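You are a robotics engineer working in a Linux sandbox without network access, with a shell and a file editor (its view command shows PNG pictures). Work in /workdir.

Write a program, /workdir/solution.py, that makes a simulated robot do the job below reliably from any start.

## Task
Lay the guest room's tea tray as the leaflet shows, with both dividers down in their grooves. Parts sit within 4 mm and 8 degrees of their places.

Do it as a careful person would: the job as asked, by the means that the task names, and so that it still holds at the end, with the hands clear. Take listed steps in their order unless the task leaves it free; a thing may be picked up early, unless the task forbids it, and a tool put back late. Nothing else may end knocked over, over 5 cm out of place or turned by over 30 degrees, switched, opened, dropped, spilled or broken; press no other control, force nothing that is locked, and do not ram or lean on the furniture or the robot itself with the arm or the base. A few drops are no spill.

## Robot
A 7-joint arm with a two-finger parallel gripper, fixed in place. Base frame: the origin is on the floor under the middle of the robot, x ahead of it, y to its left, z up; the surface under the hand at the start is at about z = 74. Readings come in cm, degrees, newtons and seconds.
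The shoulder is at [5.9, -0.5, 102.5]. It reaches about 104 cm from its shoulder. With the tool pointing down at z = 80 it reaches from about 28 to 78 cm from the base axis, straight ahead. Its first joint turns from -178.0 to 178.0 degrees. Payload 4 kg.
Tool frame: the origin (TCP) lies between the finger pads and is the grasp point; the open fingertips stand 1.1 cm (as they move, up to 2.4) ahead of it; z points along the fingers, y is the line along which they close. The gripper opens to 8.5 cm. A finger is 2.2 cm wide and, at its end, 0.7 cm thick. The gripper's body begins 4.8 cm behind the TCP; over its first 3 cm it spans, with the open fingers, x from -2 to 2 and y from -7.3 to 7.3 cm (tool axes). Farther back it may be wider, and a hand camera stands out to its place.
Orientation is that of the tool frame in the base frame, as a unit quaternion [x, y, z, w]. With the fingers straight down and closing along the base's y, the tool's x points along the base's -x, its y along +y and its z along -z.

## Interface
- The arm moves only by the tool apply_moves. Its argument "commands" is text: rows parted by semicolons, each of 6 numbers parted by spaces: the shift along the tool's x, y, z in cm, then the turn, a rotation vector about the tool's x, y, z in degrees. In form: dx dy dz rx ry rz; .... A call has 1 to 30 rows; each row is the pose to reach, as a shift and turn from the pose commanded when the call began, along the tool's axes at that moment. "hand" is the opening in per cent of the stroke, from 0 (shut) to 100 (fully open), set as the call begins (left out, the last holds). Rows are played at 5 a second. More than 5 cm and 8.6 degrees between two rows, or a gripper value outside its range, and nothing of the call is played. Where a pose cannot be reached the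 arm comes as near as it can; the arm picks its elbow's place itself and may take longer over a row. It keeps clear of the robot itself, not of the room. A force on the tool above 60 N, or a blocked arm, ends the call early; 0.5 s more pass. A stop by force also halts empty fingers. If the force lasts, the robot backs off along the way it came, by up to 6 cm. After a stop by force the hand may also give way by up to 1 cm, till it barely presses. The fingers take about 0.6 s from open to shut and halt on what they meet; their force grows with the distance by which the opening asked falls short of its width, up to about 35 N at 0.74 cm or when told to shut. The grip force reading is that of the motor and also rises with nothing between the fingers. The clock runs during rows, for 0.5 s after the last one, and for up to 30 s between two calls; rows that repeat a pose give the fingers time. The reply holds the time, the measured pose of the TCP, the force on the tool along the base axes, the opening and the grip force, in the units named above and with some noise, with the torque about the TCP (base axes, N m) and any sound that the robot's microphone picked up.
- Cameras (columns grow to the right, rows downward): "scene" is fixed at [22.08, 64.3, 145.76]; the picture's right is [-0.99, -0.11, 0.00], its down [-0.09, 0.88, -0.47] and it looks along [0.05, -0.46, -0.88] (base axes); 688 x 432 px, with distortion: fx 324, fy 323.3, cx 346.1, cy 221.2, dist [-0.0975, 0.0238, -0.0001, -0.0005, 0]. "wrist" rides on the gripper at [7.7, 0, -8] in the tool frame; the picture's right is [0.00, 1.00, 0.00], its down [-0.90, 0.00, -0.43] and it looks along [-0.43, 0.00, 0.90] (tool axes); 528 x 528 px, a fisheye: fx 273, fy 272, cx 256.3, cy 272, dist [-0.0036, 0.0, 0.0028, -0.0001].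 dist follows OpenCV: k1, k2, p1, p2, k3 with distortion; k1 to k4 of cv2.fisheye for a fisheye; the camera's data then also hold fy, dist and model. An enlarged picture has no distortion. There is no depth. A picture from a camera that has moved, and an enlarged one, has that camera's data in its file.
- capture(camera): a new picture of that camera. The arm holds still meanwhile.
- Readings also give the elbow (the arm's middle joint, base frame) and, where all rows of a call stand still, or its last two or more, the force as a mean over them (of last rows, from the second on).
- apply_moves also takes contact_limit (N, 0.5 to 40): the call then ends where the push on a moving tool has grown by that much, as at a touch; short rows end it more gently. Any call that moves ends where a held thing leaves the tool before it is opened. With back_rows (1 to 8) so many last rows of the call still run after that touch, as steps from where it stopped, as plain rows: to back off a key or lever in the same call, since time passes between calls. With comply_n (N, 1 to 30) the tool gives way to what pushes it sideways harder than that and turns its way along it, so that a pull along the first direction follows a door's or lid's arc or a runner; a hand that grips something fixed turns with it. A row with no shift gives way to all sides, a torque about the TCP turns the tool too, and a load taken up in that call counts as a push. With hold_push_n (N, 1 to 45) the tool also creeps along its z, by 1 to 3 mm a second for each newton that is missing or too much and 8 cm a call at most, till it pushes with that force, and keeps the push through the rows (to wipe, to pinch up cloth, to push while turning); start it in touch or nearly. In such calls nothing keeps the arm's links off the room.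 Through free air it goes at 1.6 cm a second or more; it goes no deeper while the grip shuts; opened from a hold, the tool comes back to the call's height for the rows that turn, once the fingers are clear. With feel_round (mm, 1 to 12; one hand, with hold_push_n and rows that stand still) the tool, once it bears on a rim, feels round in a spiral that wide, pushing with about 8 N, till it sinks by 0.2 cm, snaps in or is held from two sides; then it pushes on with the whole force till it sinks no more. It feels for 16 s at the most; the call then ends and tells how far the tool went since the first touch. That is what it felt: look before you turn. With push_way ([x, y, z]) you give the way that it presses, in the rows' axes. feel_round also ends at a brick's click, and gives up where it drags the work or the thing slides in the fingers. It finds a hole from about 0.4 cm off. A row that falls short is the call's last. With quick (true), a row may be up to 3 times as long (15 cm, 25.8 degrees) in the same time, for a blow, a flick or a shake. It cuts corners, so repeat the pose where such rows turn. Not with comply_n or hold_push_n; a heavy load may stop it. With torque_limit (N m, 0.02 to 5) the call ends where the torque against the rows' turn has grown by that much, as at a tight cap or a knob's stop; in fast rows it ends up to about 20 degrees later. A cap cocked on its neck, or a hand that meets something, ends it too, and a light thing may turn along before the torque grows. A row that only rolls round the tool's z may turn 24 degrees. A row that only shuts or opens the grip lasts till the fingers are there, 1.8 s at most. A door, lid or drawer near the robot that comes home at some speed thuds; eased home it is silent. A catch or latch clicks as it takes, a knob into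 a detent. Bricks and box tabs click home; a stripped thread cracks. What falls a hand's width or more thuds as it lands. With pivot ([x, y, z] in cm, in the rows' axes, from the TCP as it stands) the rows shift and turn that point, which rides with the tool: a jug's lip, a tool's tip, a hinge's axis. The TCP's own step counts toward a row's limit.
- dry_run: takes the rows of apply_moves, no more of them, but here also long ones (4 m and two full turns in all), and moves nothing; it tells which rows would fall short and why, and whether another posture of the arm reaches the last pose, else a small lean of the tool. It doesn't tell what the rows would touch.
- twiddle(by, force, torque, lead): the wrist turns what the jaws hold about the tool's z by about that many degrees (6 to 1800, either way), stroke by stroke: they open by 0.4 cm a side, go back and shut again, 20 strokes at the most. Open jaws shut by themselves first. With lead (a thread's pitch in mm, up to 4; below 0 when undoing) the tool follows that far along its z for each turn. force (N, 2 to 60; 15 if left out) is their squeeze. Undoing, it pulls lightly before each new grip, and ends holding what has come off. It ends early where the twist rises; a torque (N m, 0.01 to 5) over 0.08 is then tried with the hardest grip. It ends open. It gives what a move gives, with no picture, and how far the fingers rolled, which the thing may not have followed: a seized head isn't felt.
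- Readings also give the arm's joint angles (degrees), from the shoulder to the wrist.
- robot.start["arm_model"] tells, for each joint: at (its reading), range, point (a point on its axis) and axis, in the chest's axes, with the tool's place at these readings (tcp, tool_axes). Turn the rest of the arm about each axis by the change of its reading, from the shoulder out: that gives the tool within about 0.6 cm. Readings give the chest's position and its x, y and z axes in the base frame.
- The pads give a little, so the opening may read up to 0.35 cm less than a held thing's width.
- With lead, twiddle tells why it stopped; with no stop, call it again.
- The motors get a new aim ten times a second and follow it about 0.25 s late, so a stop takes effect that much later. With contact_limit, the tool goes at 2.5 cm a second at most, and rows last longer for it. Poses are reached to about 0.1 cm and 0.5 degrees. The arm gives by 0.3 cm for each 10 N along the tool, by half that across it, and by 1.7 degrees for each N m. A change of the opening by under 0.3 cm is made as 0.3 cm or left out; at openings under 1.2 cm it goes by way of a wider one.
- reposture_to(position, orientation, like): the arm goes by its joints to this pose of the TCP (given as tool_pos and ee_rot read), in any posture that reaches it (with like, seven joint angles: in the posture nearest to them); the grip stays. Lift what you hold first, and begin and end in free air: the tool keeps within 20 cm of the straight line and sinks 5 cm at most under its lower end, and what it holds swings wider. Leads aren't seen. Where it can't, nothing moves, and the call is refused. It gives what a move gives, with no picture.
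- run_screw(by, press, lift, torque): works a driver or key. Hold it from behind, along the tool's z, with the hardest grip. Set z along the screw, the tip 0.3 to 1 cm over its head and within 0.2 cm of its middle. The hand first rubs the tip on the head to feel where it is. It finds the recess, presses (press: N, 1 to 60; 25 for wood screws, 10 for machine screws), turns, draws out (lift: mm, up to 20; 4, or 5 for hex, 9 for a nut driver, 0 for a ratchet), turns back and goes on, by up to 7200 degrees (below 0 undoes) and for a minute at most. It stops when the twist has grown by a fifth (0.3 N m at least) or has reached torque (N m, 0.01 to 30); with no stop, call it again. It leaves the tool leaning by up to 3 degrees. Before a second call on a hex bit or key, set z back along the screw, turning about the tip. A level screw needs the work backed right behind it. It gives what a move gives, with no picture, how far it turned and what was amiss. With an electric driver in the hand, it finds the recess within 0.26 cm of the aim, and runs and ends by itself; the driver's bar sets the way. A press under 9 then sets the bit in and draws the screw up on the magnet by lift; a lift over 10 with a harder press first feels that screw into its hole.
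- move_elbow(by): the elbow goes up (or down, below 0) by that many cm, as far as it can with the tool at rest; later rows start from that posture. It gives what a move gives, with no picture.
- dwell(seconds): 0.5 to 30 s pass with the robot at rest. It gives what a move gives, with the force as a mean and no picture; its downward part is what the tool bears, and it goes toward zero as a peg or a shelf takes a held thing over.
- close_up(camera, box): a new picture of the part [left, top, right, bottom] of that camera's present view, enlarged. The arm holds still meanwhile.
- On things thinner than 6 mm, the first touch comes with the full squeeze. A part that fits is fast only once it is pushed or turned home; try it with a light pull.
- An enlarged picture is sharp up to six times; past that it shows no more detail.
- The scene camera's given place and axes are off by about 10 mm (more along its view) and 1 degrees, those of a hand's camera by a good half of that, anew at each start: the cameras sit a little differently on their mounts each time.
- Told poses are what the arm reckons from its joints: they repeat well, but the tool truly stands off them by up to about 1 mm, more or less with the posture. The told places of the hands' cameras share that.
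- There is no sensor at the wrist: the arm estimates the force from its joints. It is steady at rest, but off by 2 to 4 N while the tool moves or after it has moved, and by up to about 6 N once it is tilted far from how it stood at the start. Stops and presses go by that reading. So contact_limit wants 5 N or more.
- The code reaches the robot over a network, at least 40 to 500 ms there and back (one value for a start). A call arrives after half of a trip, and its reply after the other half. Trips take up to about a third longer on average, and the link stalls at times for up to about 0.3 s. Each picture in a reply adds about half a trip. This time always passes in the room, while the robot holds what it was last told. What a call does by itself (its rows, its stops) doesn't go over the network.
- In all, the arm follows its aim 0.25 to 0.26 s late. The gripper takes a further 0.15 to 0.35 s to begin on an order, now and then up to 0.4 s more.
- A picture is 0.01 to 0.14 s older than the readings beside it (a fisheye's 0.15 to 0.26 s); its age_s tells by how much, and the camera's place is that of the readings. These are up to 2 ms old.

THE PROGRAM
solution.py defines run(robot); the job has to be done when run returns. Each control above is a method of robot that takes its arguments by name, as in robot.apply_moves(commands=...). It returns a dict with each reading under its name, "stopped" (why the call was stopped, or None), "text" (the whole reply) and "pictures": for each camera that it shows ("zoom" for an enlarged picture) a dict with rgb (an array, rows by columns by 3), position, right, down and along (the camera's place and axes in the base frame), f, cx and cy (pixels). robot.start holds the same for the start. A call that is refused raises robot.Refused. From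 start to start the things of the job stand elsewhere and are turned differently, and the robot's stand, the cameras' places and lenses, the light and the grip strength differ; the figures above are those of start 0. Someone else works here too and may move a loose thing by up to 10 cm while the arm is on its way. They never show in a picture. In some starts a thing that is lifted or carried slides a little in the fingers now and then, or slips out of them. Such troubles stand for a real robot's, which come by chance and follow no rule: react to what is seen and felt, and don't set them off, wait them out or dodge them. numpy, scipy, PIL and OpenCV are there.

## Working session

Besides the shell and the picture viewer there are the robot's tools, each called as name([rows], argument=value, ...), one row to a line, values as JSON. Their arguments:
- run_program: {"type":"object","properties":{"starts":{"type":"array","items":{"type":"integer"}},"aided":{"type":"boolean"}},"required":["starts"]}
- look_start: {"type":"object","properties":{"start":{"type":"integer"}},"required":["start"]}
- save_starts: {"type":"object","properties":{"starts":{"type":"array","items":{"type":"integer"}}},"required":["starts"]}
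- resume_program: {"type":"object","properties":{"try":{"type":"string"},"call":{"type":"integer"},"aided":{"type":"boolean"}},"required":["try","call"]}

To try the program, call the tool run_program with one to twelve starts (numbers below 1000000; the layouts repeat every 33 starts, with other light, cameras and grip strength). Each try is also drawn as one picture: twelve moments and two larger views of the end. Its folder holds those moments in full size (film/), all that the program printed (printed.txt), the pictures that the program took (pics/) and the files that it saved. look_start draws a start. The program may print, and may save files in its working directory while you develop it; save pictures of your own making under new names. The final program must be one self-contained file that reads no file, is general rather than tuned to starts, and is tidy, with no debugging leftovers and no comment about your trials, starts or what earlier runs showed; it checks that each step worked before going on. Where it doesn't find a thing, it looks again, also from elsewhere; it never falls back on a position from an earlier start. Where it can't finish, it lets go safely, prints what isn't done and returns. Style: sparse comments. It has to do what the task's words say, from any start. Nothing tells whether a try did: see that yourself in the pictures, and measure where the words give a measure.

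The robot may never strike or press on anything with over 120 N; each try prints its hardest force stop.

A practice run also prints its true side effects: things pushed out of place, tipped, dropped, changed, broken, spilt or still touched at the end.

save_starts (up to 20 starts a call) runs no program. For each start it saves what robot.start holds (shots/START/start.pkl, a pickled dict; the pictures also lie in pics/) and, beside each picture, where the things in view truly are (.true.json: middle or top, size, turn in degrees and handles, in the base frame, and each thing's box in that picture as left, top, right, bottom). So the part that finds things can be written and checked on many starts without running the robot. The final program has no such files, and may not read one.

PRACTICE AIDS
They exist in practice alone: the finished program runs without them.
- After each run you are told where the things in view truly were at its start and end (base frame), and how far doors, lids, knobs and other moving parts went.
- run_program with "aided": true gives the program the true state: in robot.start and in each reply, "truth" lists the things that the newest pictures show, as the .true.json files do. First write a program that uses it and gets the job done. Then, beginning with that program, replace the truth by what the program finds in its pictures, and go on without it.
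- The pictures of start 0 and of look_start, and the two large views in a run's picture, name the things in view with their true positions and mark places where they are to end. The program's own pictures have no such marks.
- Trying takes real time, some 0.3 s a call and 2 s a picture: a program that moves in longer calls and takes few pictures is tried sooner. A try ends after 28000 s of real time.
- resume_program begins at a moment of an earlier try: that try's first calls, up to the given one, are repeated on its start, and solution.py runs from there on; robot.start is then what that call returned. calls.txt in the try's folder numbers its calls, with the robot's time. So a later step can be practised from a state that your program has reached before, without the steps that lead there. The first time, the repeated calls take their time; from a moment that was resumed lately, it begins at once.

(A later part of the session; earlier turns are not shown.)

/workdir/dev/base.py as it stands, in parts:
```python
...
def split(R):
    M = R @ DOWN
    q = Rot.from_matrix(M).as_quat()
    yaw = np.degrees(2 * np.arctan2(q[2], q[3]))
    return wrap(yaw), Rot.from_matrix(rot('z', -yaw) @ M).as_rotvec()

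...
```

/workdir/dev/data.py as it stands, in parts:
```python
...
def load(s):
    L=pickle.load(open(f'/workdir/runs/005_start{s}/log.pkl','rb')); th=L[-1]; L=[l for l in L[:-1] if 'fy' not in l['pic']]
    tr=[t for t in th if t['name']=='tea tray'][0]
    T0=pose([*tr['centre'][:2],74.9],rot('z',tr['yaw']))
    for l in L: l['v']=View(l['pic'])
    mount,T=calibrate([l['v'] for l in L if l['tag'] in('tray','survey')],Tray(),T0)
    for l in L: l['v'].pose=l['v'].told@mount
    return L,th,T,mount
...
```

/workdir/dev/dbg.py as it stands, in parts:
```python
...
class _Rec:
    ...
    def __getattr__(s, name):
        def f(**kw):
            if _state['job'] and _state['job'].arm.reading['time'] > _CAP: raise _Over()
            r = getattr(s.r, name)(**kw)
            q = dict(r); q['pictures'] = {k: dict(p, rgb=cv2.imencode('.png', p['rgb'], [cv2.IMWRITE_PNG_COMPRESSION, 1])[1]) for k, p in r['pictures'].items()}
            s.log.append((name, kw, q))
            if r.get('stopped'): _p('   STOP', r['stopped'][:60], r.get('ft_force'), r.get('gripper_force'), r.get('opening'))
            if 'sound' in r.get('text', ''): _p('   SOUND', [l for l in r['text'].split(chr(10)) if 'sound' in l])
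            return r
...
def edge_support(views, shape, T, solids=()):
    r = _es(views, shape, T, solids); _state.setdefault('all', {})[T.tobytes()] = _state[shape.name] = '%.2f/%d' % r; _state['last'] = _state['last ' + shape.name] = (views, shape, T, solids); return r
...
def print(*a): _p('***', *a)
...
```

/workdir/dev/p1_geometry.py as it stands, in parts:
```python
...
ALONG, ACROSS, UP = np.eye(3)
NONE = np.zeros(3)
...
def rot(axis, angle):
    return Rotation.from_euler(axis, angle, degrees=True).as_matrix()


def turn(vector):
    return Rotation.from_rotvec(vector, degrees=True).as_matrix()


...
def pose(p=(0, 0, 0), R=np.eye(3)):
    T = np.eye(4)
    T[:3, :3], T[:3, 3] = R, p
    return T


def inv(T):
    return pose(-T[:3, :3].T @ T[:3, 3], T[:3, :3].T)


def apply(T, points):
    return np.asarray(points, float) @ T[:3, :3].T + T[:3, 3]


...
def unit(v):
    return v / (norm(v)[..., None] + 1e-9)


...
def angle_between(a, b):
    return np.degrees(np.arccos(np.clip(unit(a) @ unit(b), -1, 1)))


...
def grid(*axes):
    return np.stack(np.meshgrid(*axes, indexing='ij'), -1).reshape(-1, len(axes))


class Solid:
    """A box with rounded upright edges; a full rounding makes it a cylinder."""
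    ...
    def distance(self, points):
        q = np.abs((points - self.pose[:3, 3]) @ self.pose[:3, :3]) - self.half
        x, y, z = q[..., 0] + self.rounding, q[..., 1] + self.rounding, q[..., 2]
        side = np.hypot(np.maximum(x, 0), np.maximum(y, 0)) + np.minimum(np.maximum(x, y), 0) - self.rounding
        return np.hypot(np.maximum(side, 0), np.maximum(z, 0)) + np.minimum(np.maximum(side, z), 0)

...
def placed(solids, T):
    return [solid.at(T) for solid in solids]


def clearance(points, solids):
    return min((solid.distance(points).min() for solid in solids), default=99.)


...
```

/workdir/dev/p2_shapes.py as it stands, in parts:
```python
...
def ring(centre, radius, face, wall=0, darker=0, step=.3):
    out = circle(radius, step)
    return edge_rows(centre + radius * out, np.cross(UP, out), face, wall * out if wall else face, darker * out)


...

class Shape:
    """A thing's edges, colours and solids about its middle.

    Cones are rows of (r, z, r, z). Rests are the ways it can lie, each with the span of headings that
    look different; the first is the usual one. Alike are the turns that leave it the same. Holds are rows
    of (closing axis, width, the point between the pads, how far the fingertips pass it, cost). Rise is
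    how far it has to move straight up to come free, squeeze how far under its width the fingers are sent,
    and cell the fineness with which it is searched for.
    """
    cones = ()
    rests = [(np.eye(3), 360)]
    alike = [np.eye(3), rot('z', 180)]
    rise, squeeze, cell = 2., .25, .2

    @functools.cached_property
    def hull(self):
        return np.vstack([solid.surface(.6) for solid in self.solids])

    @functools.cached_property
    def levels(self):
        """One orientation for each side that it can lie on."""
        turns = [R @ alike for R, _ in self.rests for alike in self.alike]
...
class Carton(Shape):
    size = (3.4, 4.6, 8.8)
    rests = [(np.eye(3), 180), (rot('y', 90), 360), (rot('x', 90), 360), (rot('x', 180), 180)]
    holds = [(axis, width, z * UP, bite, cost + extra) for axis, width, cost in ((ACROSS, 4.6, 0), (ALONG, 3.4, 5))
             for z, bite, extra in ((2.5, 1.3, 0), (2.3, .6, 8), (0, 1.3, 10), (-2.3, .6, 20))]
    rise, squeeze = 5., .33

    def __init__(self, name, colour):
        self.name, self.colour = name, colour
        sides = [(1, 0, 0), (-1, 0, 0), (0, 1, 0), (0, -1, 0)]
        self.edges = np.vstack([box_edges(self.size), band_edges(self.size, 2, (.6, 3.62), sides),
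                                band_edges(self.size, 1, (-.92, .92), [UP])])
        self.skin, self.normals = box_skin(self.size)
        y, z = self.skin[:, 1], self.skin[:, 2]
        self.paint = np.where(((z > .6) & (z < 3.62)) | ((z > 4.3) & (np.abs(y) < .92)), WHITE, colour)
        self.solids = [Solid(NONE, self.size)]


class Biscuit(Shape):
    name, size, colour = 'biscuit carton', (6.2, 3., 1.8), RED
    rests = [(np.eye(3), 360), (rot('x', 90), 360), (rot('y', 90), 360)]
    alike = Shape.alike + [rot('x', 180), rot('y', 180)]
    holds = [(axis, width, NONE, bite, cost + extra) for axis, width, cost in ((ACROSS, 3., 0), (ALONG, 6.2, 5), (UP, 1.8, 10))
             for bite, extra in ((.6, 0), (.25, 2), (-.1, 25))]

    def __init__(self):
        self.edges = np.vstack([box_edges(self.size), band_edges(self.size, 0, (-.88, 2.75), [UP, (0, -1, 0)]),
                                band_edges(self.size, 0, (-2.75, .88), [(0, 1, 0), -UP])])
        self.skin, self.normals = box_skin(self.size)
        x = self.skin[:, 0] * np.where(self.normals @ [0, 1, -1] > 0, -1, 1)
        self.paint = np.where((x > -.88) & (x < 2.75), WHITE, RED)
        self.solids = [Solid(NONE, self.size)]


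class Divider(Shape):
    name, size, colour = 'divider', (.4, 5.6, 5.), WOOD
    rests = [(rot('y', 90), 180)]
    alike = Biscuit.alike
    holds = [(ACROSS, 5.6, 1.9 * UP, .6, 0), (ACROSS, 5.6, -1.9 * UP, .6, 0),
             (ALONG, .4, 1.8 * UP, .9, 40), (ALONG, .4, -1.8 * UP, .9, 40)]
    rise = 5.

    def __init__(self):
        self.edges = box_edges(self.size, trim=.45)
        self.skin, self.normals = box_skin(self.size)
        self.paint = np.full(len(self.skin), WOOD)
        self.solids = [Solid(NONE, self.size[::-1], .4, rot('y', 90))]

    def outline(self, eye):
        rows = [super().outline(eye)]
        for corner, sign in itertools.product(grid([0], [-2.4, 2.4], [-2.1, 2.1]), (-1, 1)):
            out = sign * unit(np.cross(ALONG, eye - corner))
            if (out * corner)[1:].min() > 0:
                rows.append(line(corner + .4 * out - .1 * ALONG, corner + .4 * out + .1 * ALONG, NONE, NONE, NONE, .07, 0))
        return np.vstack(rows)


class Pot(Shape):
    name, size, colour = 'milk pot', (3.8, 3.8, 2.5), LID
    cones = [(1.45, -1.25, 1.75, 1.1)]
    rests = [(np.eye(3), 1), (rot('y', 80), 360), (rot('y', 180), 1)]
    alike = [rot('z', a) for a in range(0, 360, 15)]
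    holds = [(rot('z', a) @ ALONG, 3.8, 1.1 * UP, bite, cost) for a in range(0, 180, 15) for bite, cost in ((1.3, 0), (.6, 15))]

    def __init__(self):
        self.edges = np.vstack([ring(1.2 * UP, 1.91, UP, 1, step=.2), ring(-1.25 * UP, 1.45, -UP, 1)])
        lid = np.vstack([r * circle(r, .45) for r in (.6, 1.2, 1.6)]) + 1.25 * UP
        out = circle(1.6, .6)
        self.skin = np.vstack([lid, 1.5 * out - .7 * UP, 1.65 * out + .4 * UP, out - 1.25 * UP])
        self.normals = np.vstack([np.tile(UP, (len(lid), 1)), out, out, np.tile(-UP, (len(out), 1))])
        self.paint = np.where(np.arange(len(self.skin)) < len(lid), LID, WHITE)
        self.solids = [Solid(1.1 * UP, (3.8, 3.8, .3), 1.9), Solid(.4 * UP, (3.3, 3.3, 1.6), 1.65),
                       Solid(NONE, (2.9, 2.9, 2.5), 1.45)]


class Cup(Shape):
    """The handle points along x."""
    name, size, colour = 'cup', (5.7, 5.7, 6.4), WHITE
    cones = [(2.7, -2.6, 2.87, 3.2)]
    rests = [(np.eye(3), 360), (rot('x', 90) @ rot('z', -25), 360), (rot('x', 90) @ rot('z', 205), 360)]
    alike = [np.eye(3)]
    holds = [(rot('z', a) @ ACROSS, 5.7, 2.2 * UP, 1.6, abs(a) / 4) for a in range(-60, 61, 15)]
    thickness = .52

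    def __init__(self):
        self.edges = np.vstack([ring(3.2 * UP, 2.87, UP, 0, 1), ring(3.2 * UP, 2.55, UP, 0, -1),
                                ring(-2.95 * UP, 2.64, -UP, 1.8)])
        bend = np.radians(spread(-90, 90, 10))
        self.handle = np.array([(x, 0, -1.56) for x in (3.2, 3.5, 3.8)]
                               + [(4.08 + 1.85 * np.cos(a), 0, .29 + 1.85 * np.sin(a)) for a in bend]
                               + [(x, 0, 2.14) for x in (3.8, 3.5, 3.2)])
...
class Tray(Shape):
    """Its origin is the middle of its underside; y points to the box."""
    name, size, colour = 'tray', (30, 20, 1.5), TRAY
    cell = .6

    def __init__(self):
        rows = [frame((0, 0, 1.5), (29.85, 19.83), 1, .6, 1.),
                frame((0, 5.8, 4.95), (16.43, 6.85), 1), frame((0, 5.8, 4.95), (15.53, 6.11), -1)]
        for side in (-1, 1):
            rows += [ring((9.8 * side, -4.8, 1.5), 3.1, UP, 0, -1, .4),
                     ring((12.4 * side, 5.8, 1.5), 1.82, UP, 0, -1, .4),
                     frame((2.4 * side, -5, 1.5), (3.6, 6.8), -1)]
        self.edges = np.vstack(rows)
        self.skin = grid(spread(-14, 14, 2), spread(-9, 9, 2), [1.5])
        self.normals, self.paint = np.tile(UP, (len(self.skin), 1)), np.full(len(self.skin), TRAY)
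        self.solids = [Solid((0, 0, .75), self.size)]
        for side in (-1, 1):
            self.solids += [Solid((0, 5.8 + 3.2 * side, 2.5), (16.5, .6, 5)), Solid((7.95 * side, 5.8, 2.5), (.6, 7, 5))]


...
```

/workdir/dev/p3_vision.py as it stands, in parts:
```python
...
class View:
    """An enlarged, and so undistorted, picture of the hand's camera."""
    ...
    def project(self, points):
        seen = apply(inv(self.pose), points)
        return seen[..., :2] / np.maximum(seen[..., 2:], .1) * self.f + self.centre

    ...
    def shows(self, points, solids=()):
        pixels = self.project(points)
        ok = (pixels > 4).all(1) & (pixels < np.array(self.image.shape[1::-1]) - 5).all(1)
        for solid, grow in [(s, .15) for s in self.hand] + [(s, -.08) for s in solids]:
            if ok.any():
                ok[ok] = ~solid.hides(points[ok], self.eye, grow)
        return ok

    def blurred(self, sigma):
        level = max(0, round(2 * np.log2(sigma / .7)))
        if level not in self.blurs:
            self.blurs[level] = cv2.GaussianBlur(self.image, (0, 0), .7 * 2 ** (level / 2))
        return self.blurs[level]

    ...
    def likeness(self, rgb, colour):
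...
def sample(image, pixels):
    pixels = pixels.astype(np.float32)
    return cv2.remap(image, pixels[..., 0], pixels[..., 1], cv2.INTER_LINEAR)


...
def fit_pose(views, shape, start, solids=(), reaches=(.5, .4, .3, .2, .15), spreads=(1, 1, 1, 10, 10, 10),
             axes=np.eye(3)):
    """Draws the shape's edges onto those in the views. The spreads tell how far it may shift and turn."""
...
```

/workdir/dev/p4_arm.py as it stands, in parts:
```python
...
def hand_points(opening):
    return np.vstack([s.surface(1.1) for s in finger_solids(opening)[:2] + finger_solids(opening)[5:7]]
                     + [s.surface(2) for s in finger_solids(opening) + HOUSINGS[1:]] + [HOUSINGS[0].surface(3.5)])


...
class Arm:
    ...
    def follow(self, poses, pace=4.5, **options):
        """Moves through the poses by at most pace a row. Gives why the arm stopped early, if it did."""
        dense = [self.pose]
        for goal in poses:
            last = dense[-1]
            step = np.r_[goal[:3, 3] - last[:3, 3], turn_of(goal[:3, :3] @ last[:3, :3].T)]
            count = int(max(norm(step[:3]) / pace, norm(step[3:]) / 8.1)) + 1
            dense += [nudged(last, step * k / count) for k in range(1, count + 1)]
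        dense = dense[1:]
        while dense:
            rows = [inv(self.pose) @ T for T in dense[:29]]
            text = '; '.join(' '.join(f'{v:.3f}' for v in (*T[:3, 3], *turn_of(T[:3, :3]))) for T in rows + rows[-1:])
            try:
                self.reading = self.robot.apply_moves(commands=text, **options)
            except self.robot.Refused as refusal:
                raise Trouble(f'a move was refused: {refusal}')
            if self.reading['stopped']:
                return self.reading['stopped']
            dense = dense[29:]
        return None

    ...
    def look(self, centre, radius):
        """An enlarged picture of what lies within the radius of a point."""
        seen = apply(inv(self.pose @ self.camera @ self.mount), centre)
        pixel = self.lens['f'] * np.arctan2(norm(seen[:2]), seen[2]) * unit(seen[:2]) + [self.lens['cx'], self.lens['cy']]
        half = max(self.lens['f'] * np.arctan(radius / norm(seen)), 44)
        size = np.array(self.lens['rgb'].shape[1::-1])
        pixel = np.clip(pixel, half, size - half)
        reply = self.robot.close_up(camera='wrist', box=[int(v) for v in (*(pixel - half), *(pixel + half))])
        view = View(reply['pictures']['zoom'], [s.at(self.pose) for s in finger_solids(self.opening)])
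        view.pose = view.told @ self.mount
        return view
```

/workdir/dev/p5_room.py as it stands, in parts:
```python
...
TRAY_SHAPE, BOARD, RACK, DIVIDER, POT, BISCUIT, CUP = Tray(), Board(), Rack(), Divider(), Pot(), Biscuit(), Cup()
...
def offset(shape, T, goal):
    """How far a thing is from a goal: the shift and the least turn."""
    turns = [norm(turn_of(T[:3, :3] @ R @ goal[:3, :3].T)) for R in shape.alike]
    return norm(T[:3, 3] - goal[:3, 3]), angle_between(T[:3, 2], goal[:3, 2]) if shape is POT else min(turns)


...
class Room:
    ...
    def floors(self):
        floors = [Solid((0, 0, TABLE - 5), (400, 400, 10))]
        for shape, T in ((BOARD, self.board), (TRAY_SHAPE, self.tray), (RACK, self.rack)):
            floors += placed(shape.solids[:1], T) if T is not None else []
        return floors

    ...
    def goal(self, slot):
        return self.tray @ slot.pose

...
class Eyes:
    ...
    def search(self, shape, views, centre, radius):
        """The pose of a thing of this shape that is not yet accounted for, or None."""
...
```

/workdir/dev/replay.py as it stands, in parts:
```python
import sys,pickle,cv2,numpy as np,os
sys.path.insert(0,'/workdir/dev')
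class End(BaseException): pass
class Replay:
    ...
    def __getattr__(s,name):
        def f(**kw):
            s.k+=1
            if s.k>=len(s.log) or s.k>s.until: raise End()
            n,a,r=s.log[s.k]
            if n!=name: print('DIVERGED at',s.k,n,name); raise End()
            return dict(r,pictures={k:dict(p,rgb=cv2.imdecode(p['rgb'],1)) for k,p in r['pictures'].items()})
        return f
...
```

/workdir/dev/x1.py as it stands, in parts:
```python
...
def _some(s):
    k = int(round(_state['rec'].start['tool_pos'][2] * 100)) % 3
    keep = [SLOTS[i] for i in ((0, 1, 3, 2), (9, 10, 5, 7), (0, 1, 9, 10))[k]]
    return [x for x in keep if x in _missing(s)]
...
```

View /workdir/runs/009_start7/film.png

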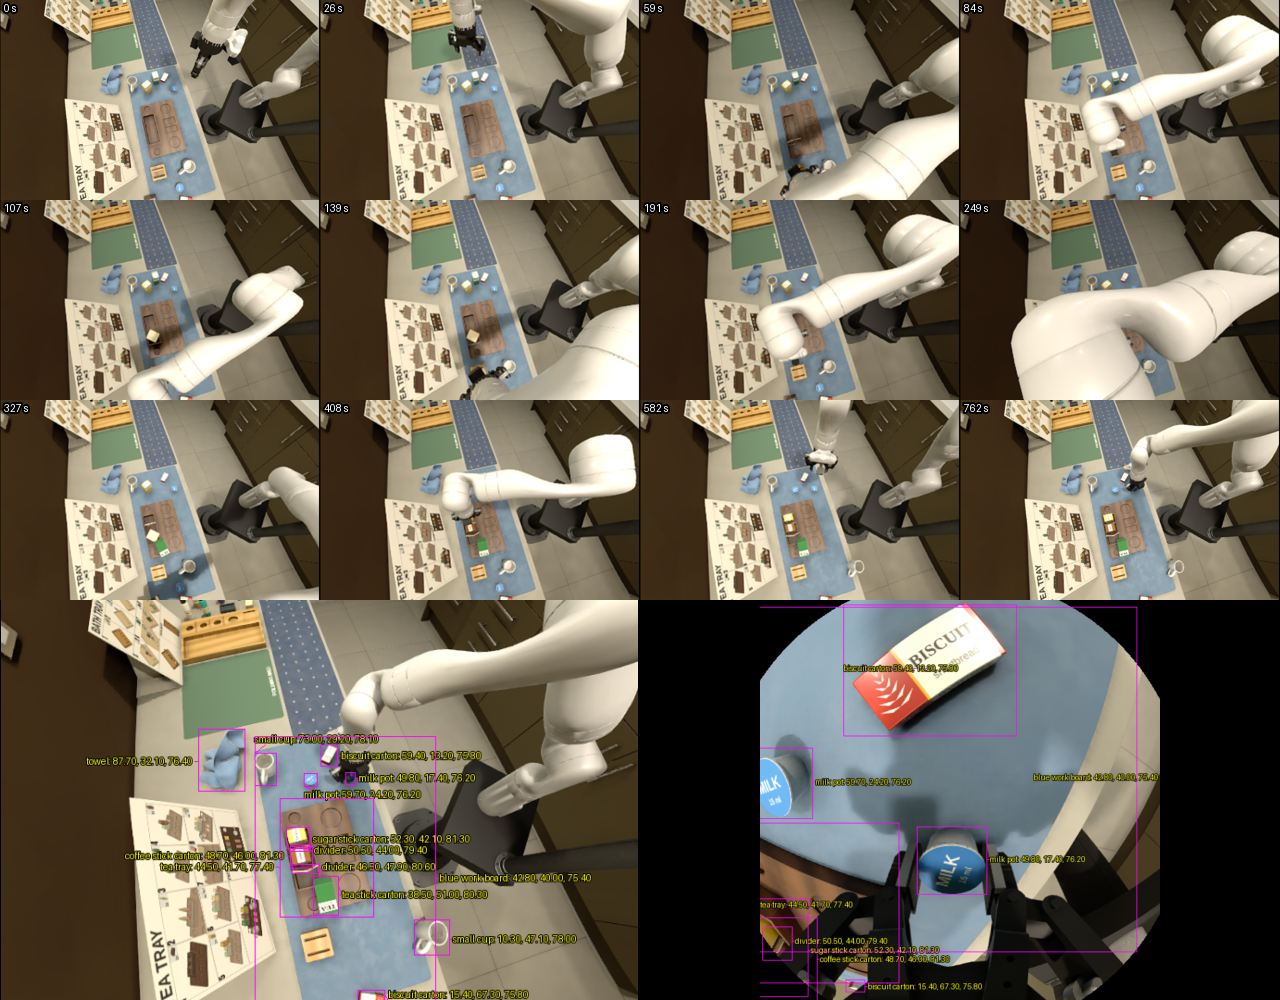

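```bash
cd /workdir && cat dev/replay.py; cat > /tmp/c1.py <<'E'
import sys,pickle; sys.path.insert(0,'/workdir/dev')
src=''.join(open(f).read() for f in sorted(__import__('glob').glob('/workdir/dev/p[0-9]_*.py')))
exec(src)
L=pickle.load(open('/workdir/runs/009_start7/log.pkl','rb'))
tray=pose([44.68,41.64,74.9],rot('z',-45.1))
cup=tray@pose([-22.78,-8.14,3.2],rot('z',113.9))
S=placed(CUP.solids,cup)
P=lambda r:pose(r['tool_pos'],Rotation.from_quat(r['ee_rot']).as_matrix())
prev=None
for i,(n,k,r) in enumerate(L):
    if n=='apply_moves' and 180<=i<=250:
        c=[]
        for row in k['commands'].split(';'):
            v=np.array(row.split(),float); T=P(prev)@pose(v[:3],turn(v[3:]))
            c.append(clearance(apply(T,hand_points(round(r['opening'],1))),S))
        if min(c)<8: print(i,round(r['time']),'clear %.1f'%min(c),r['ft_force'],np.round(apply(inv(tray),r['tool_pos']),1))
    if n=='close_up' and 180<=i<=252:
        p=r['pictures']['zoom']; v=View(dict(p,rgb=cv2.imdecode(p['rgb'],1)))
        if v.shows(cup[None,:3,3])[0]: print(i,round(r['time']),'shows, support %.2f'%edge_support([v],CUP,fit_pose([v],CUP,cup))[0])
    if 'tool_pos' in r: prev=r
E
python3 /tmp/c1.py
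```

```text
import sys,pickle,cv2,numpy as np,os
sys.path.insert(0,'/workdir/dev')
class End(BaseException): pass
class Replay:
    class Refused(Exception): pass
    def __init__(s,run,until=10**9):
        s.log=pickle.load(open(f'/workdir/runs/{run}/log.pkl','rb')); s.start=s.log[0][2]; s.k=0; s.until=until
    def __getattr__(s,name):
        def f(**kw):
            s.k+=1
            if s.k>=len(s.log) or s.k>s.until: raise End()
            n,a,r=s.log[s.k]
            if n!=name: print('DIVERGED at',s.k,n,name); raise End()
            return dict(r,pictures={k:dict(p,rgb=cv2.imdecode(p['rgb'],1)) for k,p in r['pictures'].items()})
        return f
def replay(run,until=10**9,src=None):
    g={'__name__':'sol'}; exec(compile(open(src or f'/workdir/runs/{run}/solution.py').read(),'sol','exec'),g)
    try: g['run'](Replay(run,until))
    except End: pass
    return g
def overlay(g,v,items,solids=(),gamma=.7):
    im=(255*(v.image/255)**gamma).astype(np.uint8).copy()
    for sh,T in items:
        P,n,pol=g['visible_edges'](v,sh,T,solids)
        if len(P)<1: continue
        f,c=g['find_edges'](v,g['apply'](T,P),n,pol,.25); q=v.project(g['apply'](T,P))
        ok=np.clip(c/.06-.3,0,1)*np.exp(-(np.linalg.norm(f-q,axis=1)/v.scale(T[:3,3])/(.08+1.2/v.scale(T[:3,3])))**2)
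        for a,o in zip(q,ok): cv2.circle(im,tuple(int(x) for x in np.round(a*4)),6,(0,255,0) if o>.5 else (255,0,255),-1,cv2.LINE_AA,2)
    return imTraceback (most recent call last):
  File "/tmp/c1.py", line 19, in <module>
    if v.shows(cup[None,:3,3])[0]: print(i,round(r['time']),'shows, support %.2f'%edge_support([v],CUP,fit_pose([v],CUP,cup))[0])
                                                 ~^^^^^^^^
KeyError: 'time'
```

```bash
cd /workdir && sed -i "s/print(i,round(r\['time'\]),'shows/print(i,round(prev['time']),'shows/" /tmp/c1.py && python3 /tmp/c1.py
```

```text
223 402 shows, support 0.50
234 425 shows, support 0.91
236 459 clear 4.4 [-0.2, 0.1, 1.3] [-32.3  -1.4   9.3]
238 460 clear 3.8 [-0.3, 0.0, 0.3] [-32.1  -1.1   7.8]
239 463 clear 2.8 [-1.5, -0.2, 1.6] [-32.   -1.    3.4]
240 465 clear 3.0 [-1.6, -0.3, 1.6] [-32.   -1.1   3.4]
241 468 clear 3.1 [-2.2, -0.7, 0.6] [-32.9 -13.5   4.8]
242 468 shows, support 0.41
243 469 clear 6.8 [-1.5, -0.7, 0.3] [-32.8 -13.4   4.6]
244 471 clear 6.4 [-0.5, -0.5, 1.2] [-32.8 -13.4   3.6]
245 473 clear 6.0 [-1.0, -0.7, 4.7] [-32.9 -13.3   3.4]
246 474 clear 6.2 [-1.2, -0.2, 1.1] [-32.9 -13.3   3.4]
247 477 clear 6.8 [-1.9, -1.1, -0.5] [-32.9 -13.4  11.1]
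249 479 shows, support 0.22
252 484 shows, support 0.19
```

```bash
cd /workdir/dev && mkdir -p old && cp p[0-9]_*.py dbg.py old/ && python3 - <<'E'
import re
def sub(f,a,b):
    s=open(f).read(); assert s.count(a)==1,(f,a,s.count(a)); open(f,'w').write(s.replace(a,b))
f='p2_shapes.py'
sub(f,'''class Shape:
    """A thing's edges, colours and solids about its middle.

    Cones are rows of (r, z, r, z). Rests are the ways it can lie, each with the span of headings that
    look different; the first is the usual one. Alike are the turns that leave it the same. Holds are rows
    of (closing axis, width, the point between the pads, how far the fingertips pass it, cost). Rise is
    how far it has to move straight up to come free, squeeze how far under its width the fingers are sent,
    and cell the fineness with which it is searched for.
    """
''','''# A way to take a thing: the fingers close along the axis on the point, which their tips pass by bite.
Hold = collections.namedtuple('Hold', 'axis width point bite cost aside', defaults=[0])


class Shape:
    """A thing's edges, colours and solids about its middle.

    Cones are rows of (r, z, r, z). Rests are the ways it can lie, each with the span of headings that
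    look different; the first is the usual one. Alike are the turns that leave it the same. Rise is how far
    it has to move straight up to come free, sink how far it may slide home by its own weight, force the
    least grip that it wants, and cell the fineness with which it is searched for.
    """
''')
sub(f,"    rise, squeeze, cell = 2., .25, .2\n","    rise, sink, force, cell = 2., .45, 10, .2\n")
sub(f,'''    holds = [(axis, width, z * UP, bite, cost + extra) for axis, width, cost in ((ACROSS, 4.6, 0), (ALONG, 3.4, 5))
             for z, bite, extra in ((2.5, 1.3, 0), (2.3, .6, 8), (0, 1.3, 10), (-2.3, .6, 20))]
    rise, squeeze = 5., .33
''','''    holds = [Hold(axis, width, z * UP, bite, cost + extra + 12 * (1.4 - bite))
             for axis, width, cost in ((ACROSS, 4.6, 0), (ALONG, 3.4, 5))
             for z, extra in ((2, 0), (2.7, 10), (0, 15), (-2.3, 25)) for bite in (1.4, .9, .5)]
    rise, force = 5., 5
''')
sub(f,'''    holds = [(axis, width, NONE, bite, cost + extra) for axis, width, cost in ((ACROSS, 3., 0), (ALONG, 6.2, 5), (UP, 1.8, 10))
             for bite, extra in ((.6, 0), (.25, 2), (-.1, 25))]
''','''    holds = [Hold(axis, width, NONE, bite, cost + extra)
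             for axis, width, cost in ((ACROSS, 3., 0), (ALONG, 6.2, 5), (UP, 1.8, 10))
             for bite, extra in ((.6, 0), (.4, 5), (.2, 10), (-.1, 30), (-.4, 60))]
    force = 5.5
''')
sub(f,'''    holds = [(ACROSS, 5.6, 1.9 * UP, .6, 0), (ACROSS, 5.6, -1.9 * UP, .6, 0),
             (ALONG, .4, 1.8 * UP, .9, 40), (ALONG, .4, -1.8 * UP, .9, 40)]
    rise = 5.
''','''    holds = ([Hold(ACROSS, 5.6, end * z * UP, bite, cost)
              for end in (-1, 1) for z, bite, cost in ((.9, 1.4, 0), (1.4, 1, 15), (1.9, .6, 30))]
             + [Hold(ALONG, .4, NONE, bite, 40 - 20 * bite) for bite in (.5, -.2, -.9, -1.5)]
             # Lying flat, it is pinched between the corners of the fingertips.
             + [Hold(ACROSS, 5.6, z * UP, .15, 90, aside) for z in (-1.6, 1.6) for aside in (-1.1, 1.1)]
             + [Hold(UP, 5., NONE, .15, 100, aside) for aside in (-1.1, 1.1)])
    rise, sink = 5., 1.4
''')
sub(f,'''    alike = [rot('z', a) for a in range(0, 360, 15)]
    holds = [(rot('z', a) @ ALONG, 3.8, 1.1 * UP, bite, cost) for a in range(0, 180, 15) for bite, cost in ((1.3, 0), (.6, 15))]
''','''    alike = [rot('z', a) for a in range(0, 360, 20)]
    holds = [Hold(rot('z', a) @ ALONG, width, z * UP, bite, cost) for a in range(0, 180, 20)
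             for width, z, bite, cost in ((3.8, 1.1, 1.7, 0), (3.8, 1.1, 1.2, 8), (3.8, 1.1, .6, 20), (3.1, -.5, .5, 50))]
''')
sub(f,"ring(1.2 * UP, 1.91, UP, 1, step=.2)","ring(1.3 * UP, 1.93, UP, 1, step=.2)")
sub(f,'''    holds = [(rot('z', a) @ ACROSS, 5.7, 2.2 * UP, 1.6, abs(a) / 4) for a in range(-60, 61, 15)]
''','''    holds = [Hold(rot('z', a) @ ACROSS, 5.7, z * UP, bite, abs(a) / 4 + cost)
             for a in range(-60, 61, 15) for z, bite, cost in ((1.7, 1.6, 0), (2.2, 1.2, 12))]
''')
sub(f,"        self.solids = [Solid((0, 0, .75), self.size)]\n","        self.solids = [Solid((0, 0, .75), self.size), Solid((0, 5.8, 1), (16.5, 7, 2))]\n")
sub(f,'''    """Its origin is the middle of its underside; y points to the box."""''','''    """Its origin is the middle of its underside; y points to the box. Its first two solids are floors."""''')

f='p3_vision.py'
open(f,'a').write('''

def tumble(views, shape, centre, solids, twins):
    """Poses of any tilt near the centre that cover most of the shape's colours, save those of its twins."""
    cell, reach = .4, np.array([22, 22, 20])
    points = centre + cell * grid(*[np.arange(-n, n + 1) for n in reach])
    paints = sorted(set(shape.paint))
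    pick = np.linspace(0, len(shape.skin) - 1, min(len(shape.skin), 170)).astype(int)
    skin, normals, paint = shape.skin[pick], shape.normals[pick], np.searchsorted(paints, shape.paint[pick])
    votes = []
    for view in views:
        rgb = sample(view.blurred(1.5), view.project(points).reshape(2 * reach[0] + 1, -1, 2)).reshape(-1, 3)
        counted = view.shows(points, solids) & view.shows(view.eye + 2 * (points - view.eye), twins)
        votes.append([(view.likeness(rgb, colour) - .4) * counted for colour in paints])
    votes = np.where(np.min([solid.distance(points) for solid in solids], 0) < -.8, -.3, votes)

    def scores(turns, places):
        R = turns.as_matrix()
        cells = np.round((skin @ R.transpose(0, 2, 1) + (places - centre)[:, None]) / cell).astype(int) + reach
        index = np.ravel_multi_index(cells.transpose(2, 0, 1), 2 * reach + 1, mode='clip')
        return sum((vote[paint, index] * ((unit(view.eye - places)[:, None] @ R)[:, 0] @ normals.T).clip(0)).sum(1)
                   for view, vote in zip(views, votes))

    rng, kept, brood = np.random.default_rng(0), 80, 24
    turns, places = Rotation.from_quat(rng.normal(size=(5000, 4))), centre + rng.uniform(-1, 1, (5000, 3)) * [3, 3, 5]
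    best = scores(turns, places).argsort()[-kept:]
    for step in np.geomspace(1, .12, 18):
        parents = np.repeat(best, brood)
        change = step * rng.normal(size=(len(parents), 6)) * (np.arange(len(parents)) % brood > 0)[:, None]
        turns, places = Rotation.from_rotvec(.3 * change[:, 3:]) * turns[parents], places[parents] + .8 * change[:, :3]
        score = scores(turns, places)
        best = score.reshape(kept, brood).argmax(1) + brood * np.arange(kept)
    found = []
    for k in best[np.argsort(-score[best])]:
        T = pose(places[k], turns[k].as_matrix())
        if all(np.dot(offset(shape, T, other), (12, 1)) > 15 for other in found):
            found.append(T)
    return found[:10]
''')
f='p5_room.py'
s=open(f).read()
m=re.search(r'def offset\(shape.*?\n\n\n',s,re.S); off=m.group(0); open(f,'w').write(s.replace(off,''))
off=off.replace("angle_between(T[:3, 2], goal[:3, 2]) if shape is POT else min(turns)","angle_between(T[:3, 2], goal[:3, 2]) if shape.round else min(turns)")
open('p2_shapes.py','a').write('\n\n'+off.rstrip()+'\n')
sub('p2_shapes.py',"    cones = ()\n","    cones, round = (), False\n")
sub('p2_shapes.py',"    cones = [(1.45, -1.25, 1.75, 1.1)]\n","    cones, round = [(1.45, -1.25, 1.75, 1.1)], True\n")
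E
grep -n "round" p2_shapes.py
```

```text
86:    cones, round = (), False
99:        return list({tuple(R[2].round(2) + 0): R for R in turns}.values())
185:    cones, round = [(1.45, -1.25, 1.75, 1.1)], True
284:    return norm(T[:3, 3] - goal[:3, 3]), angle_between(T[:3, 2], goal[:3, 2]) if shape.round else min(turns)
```

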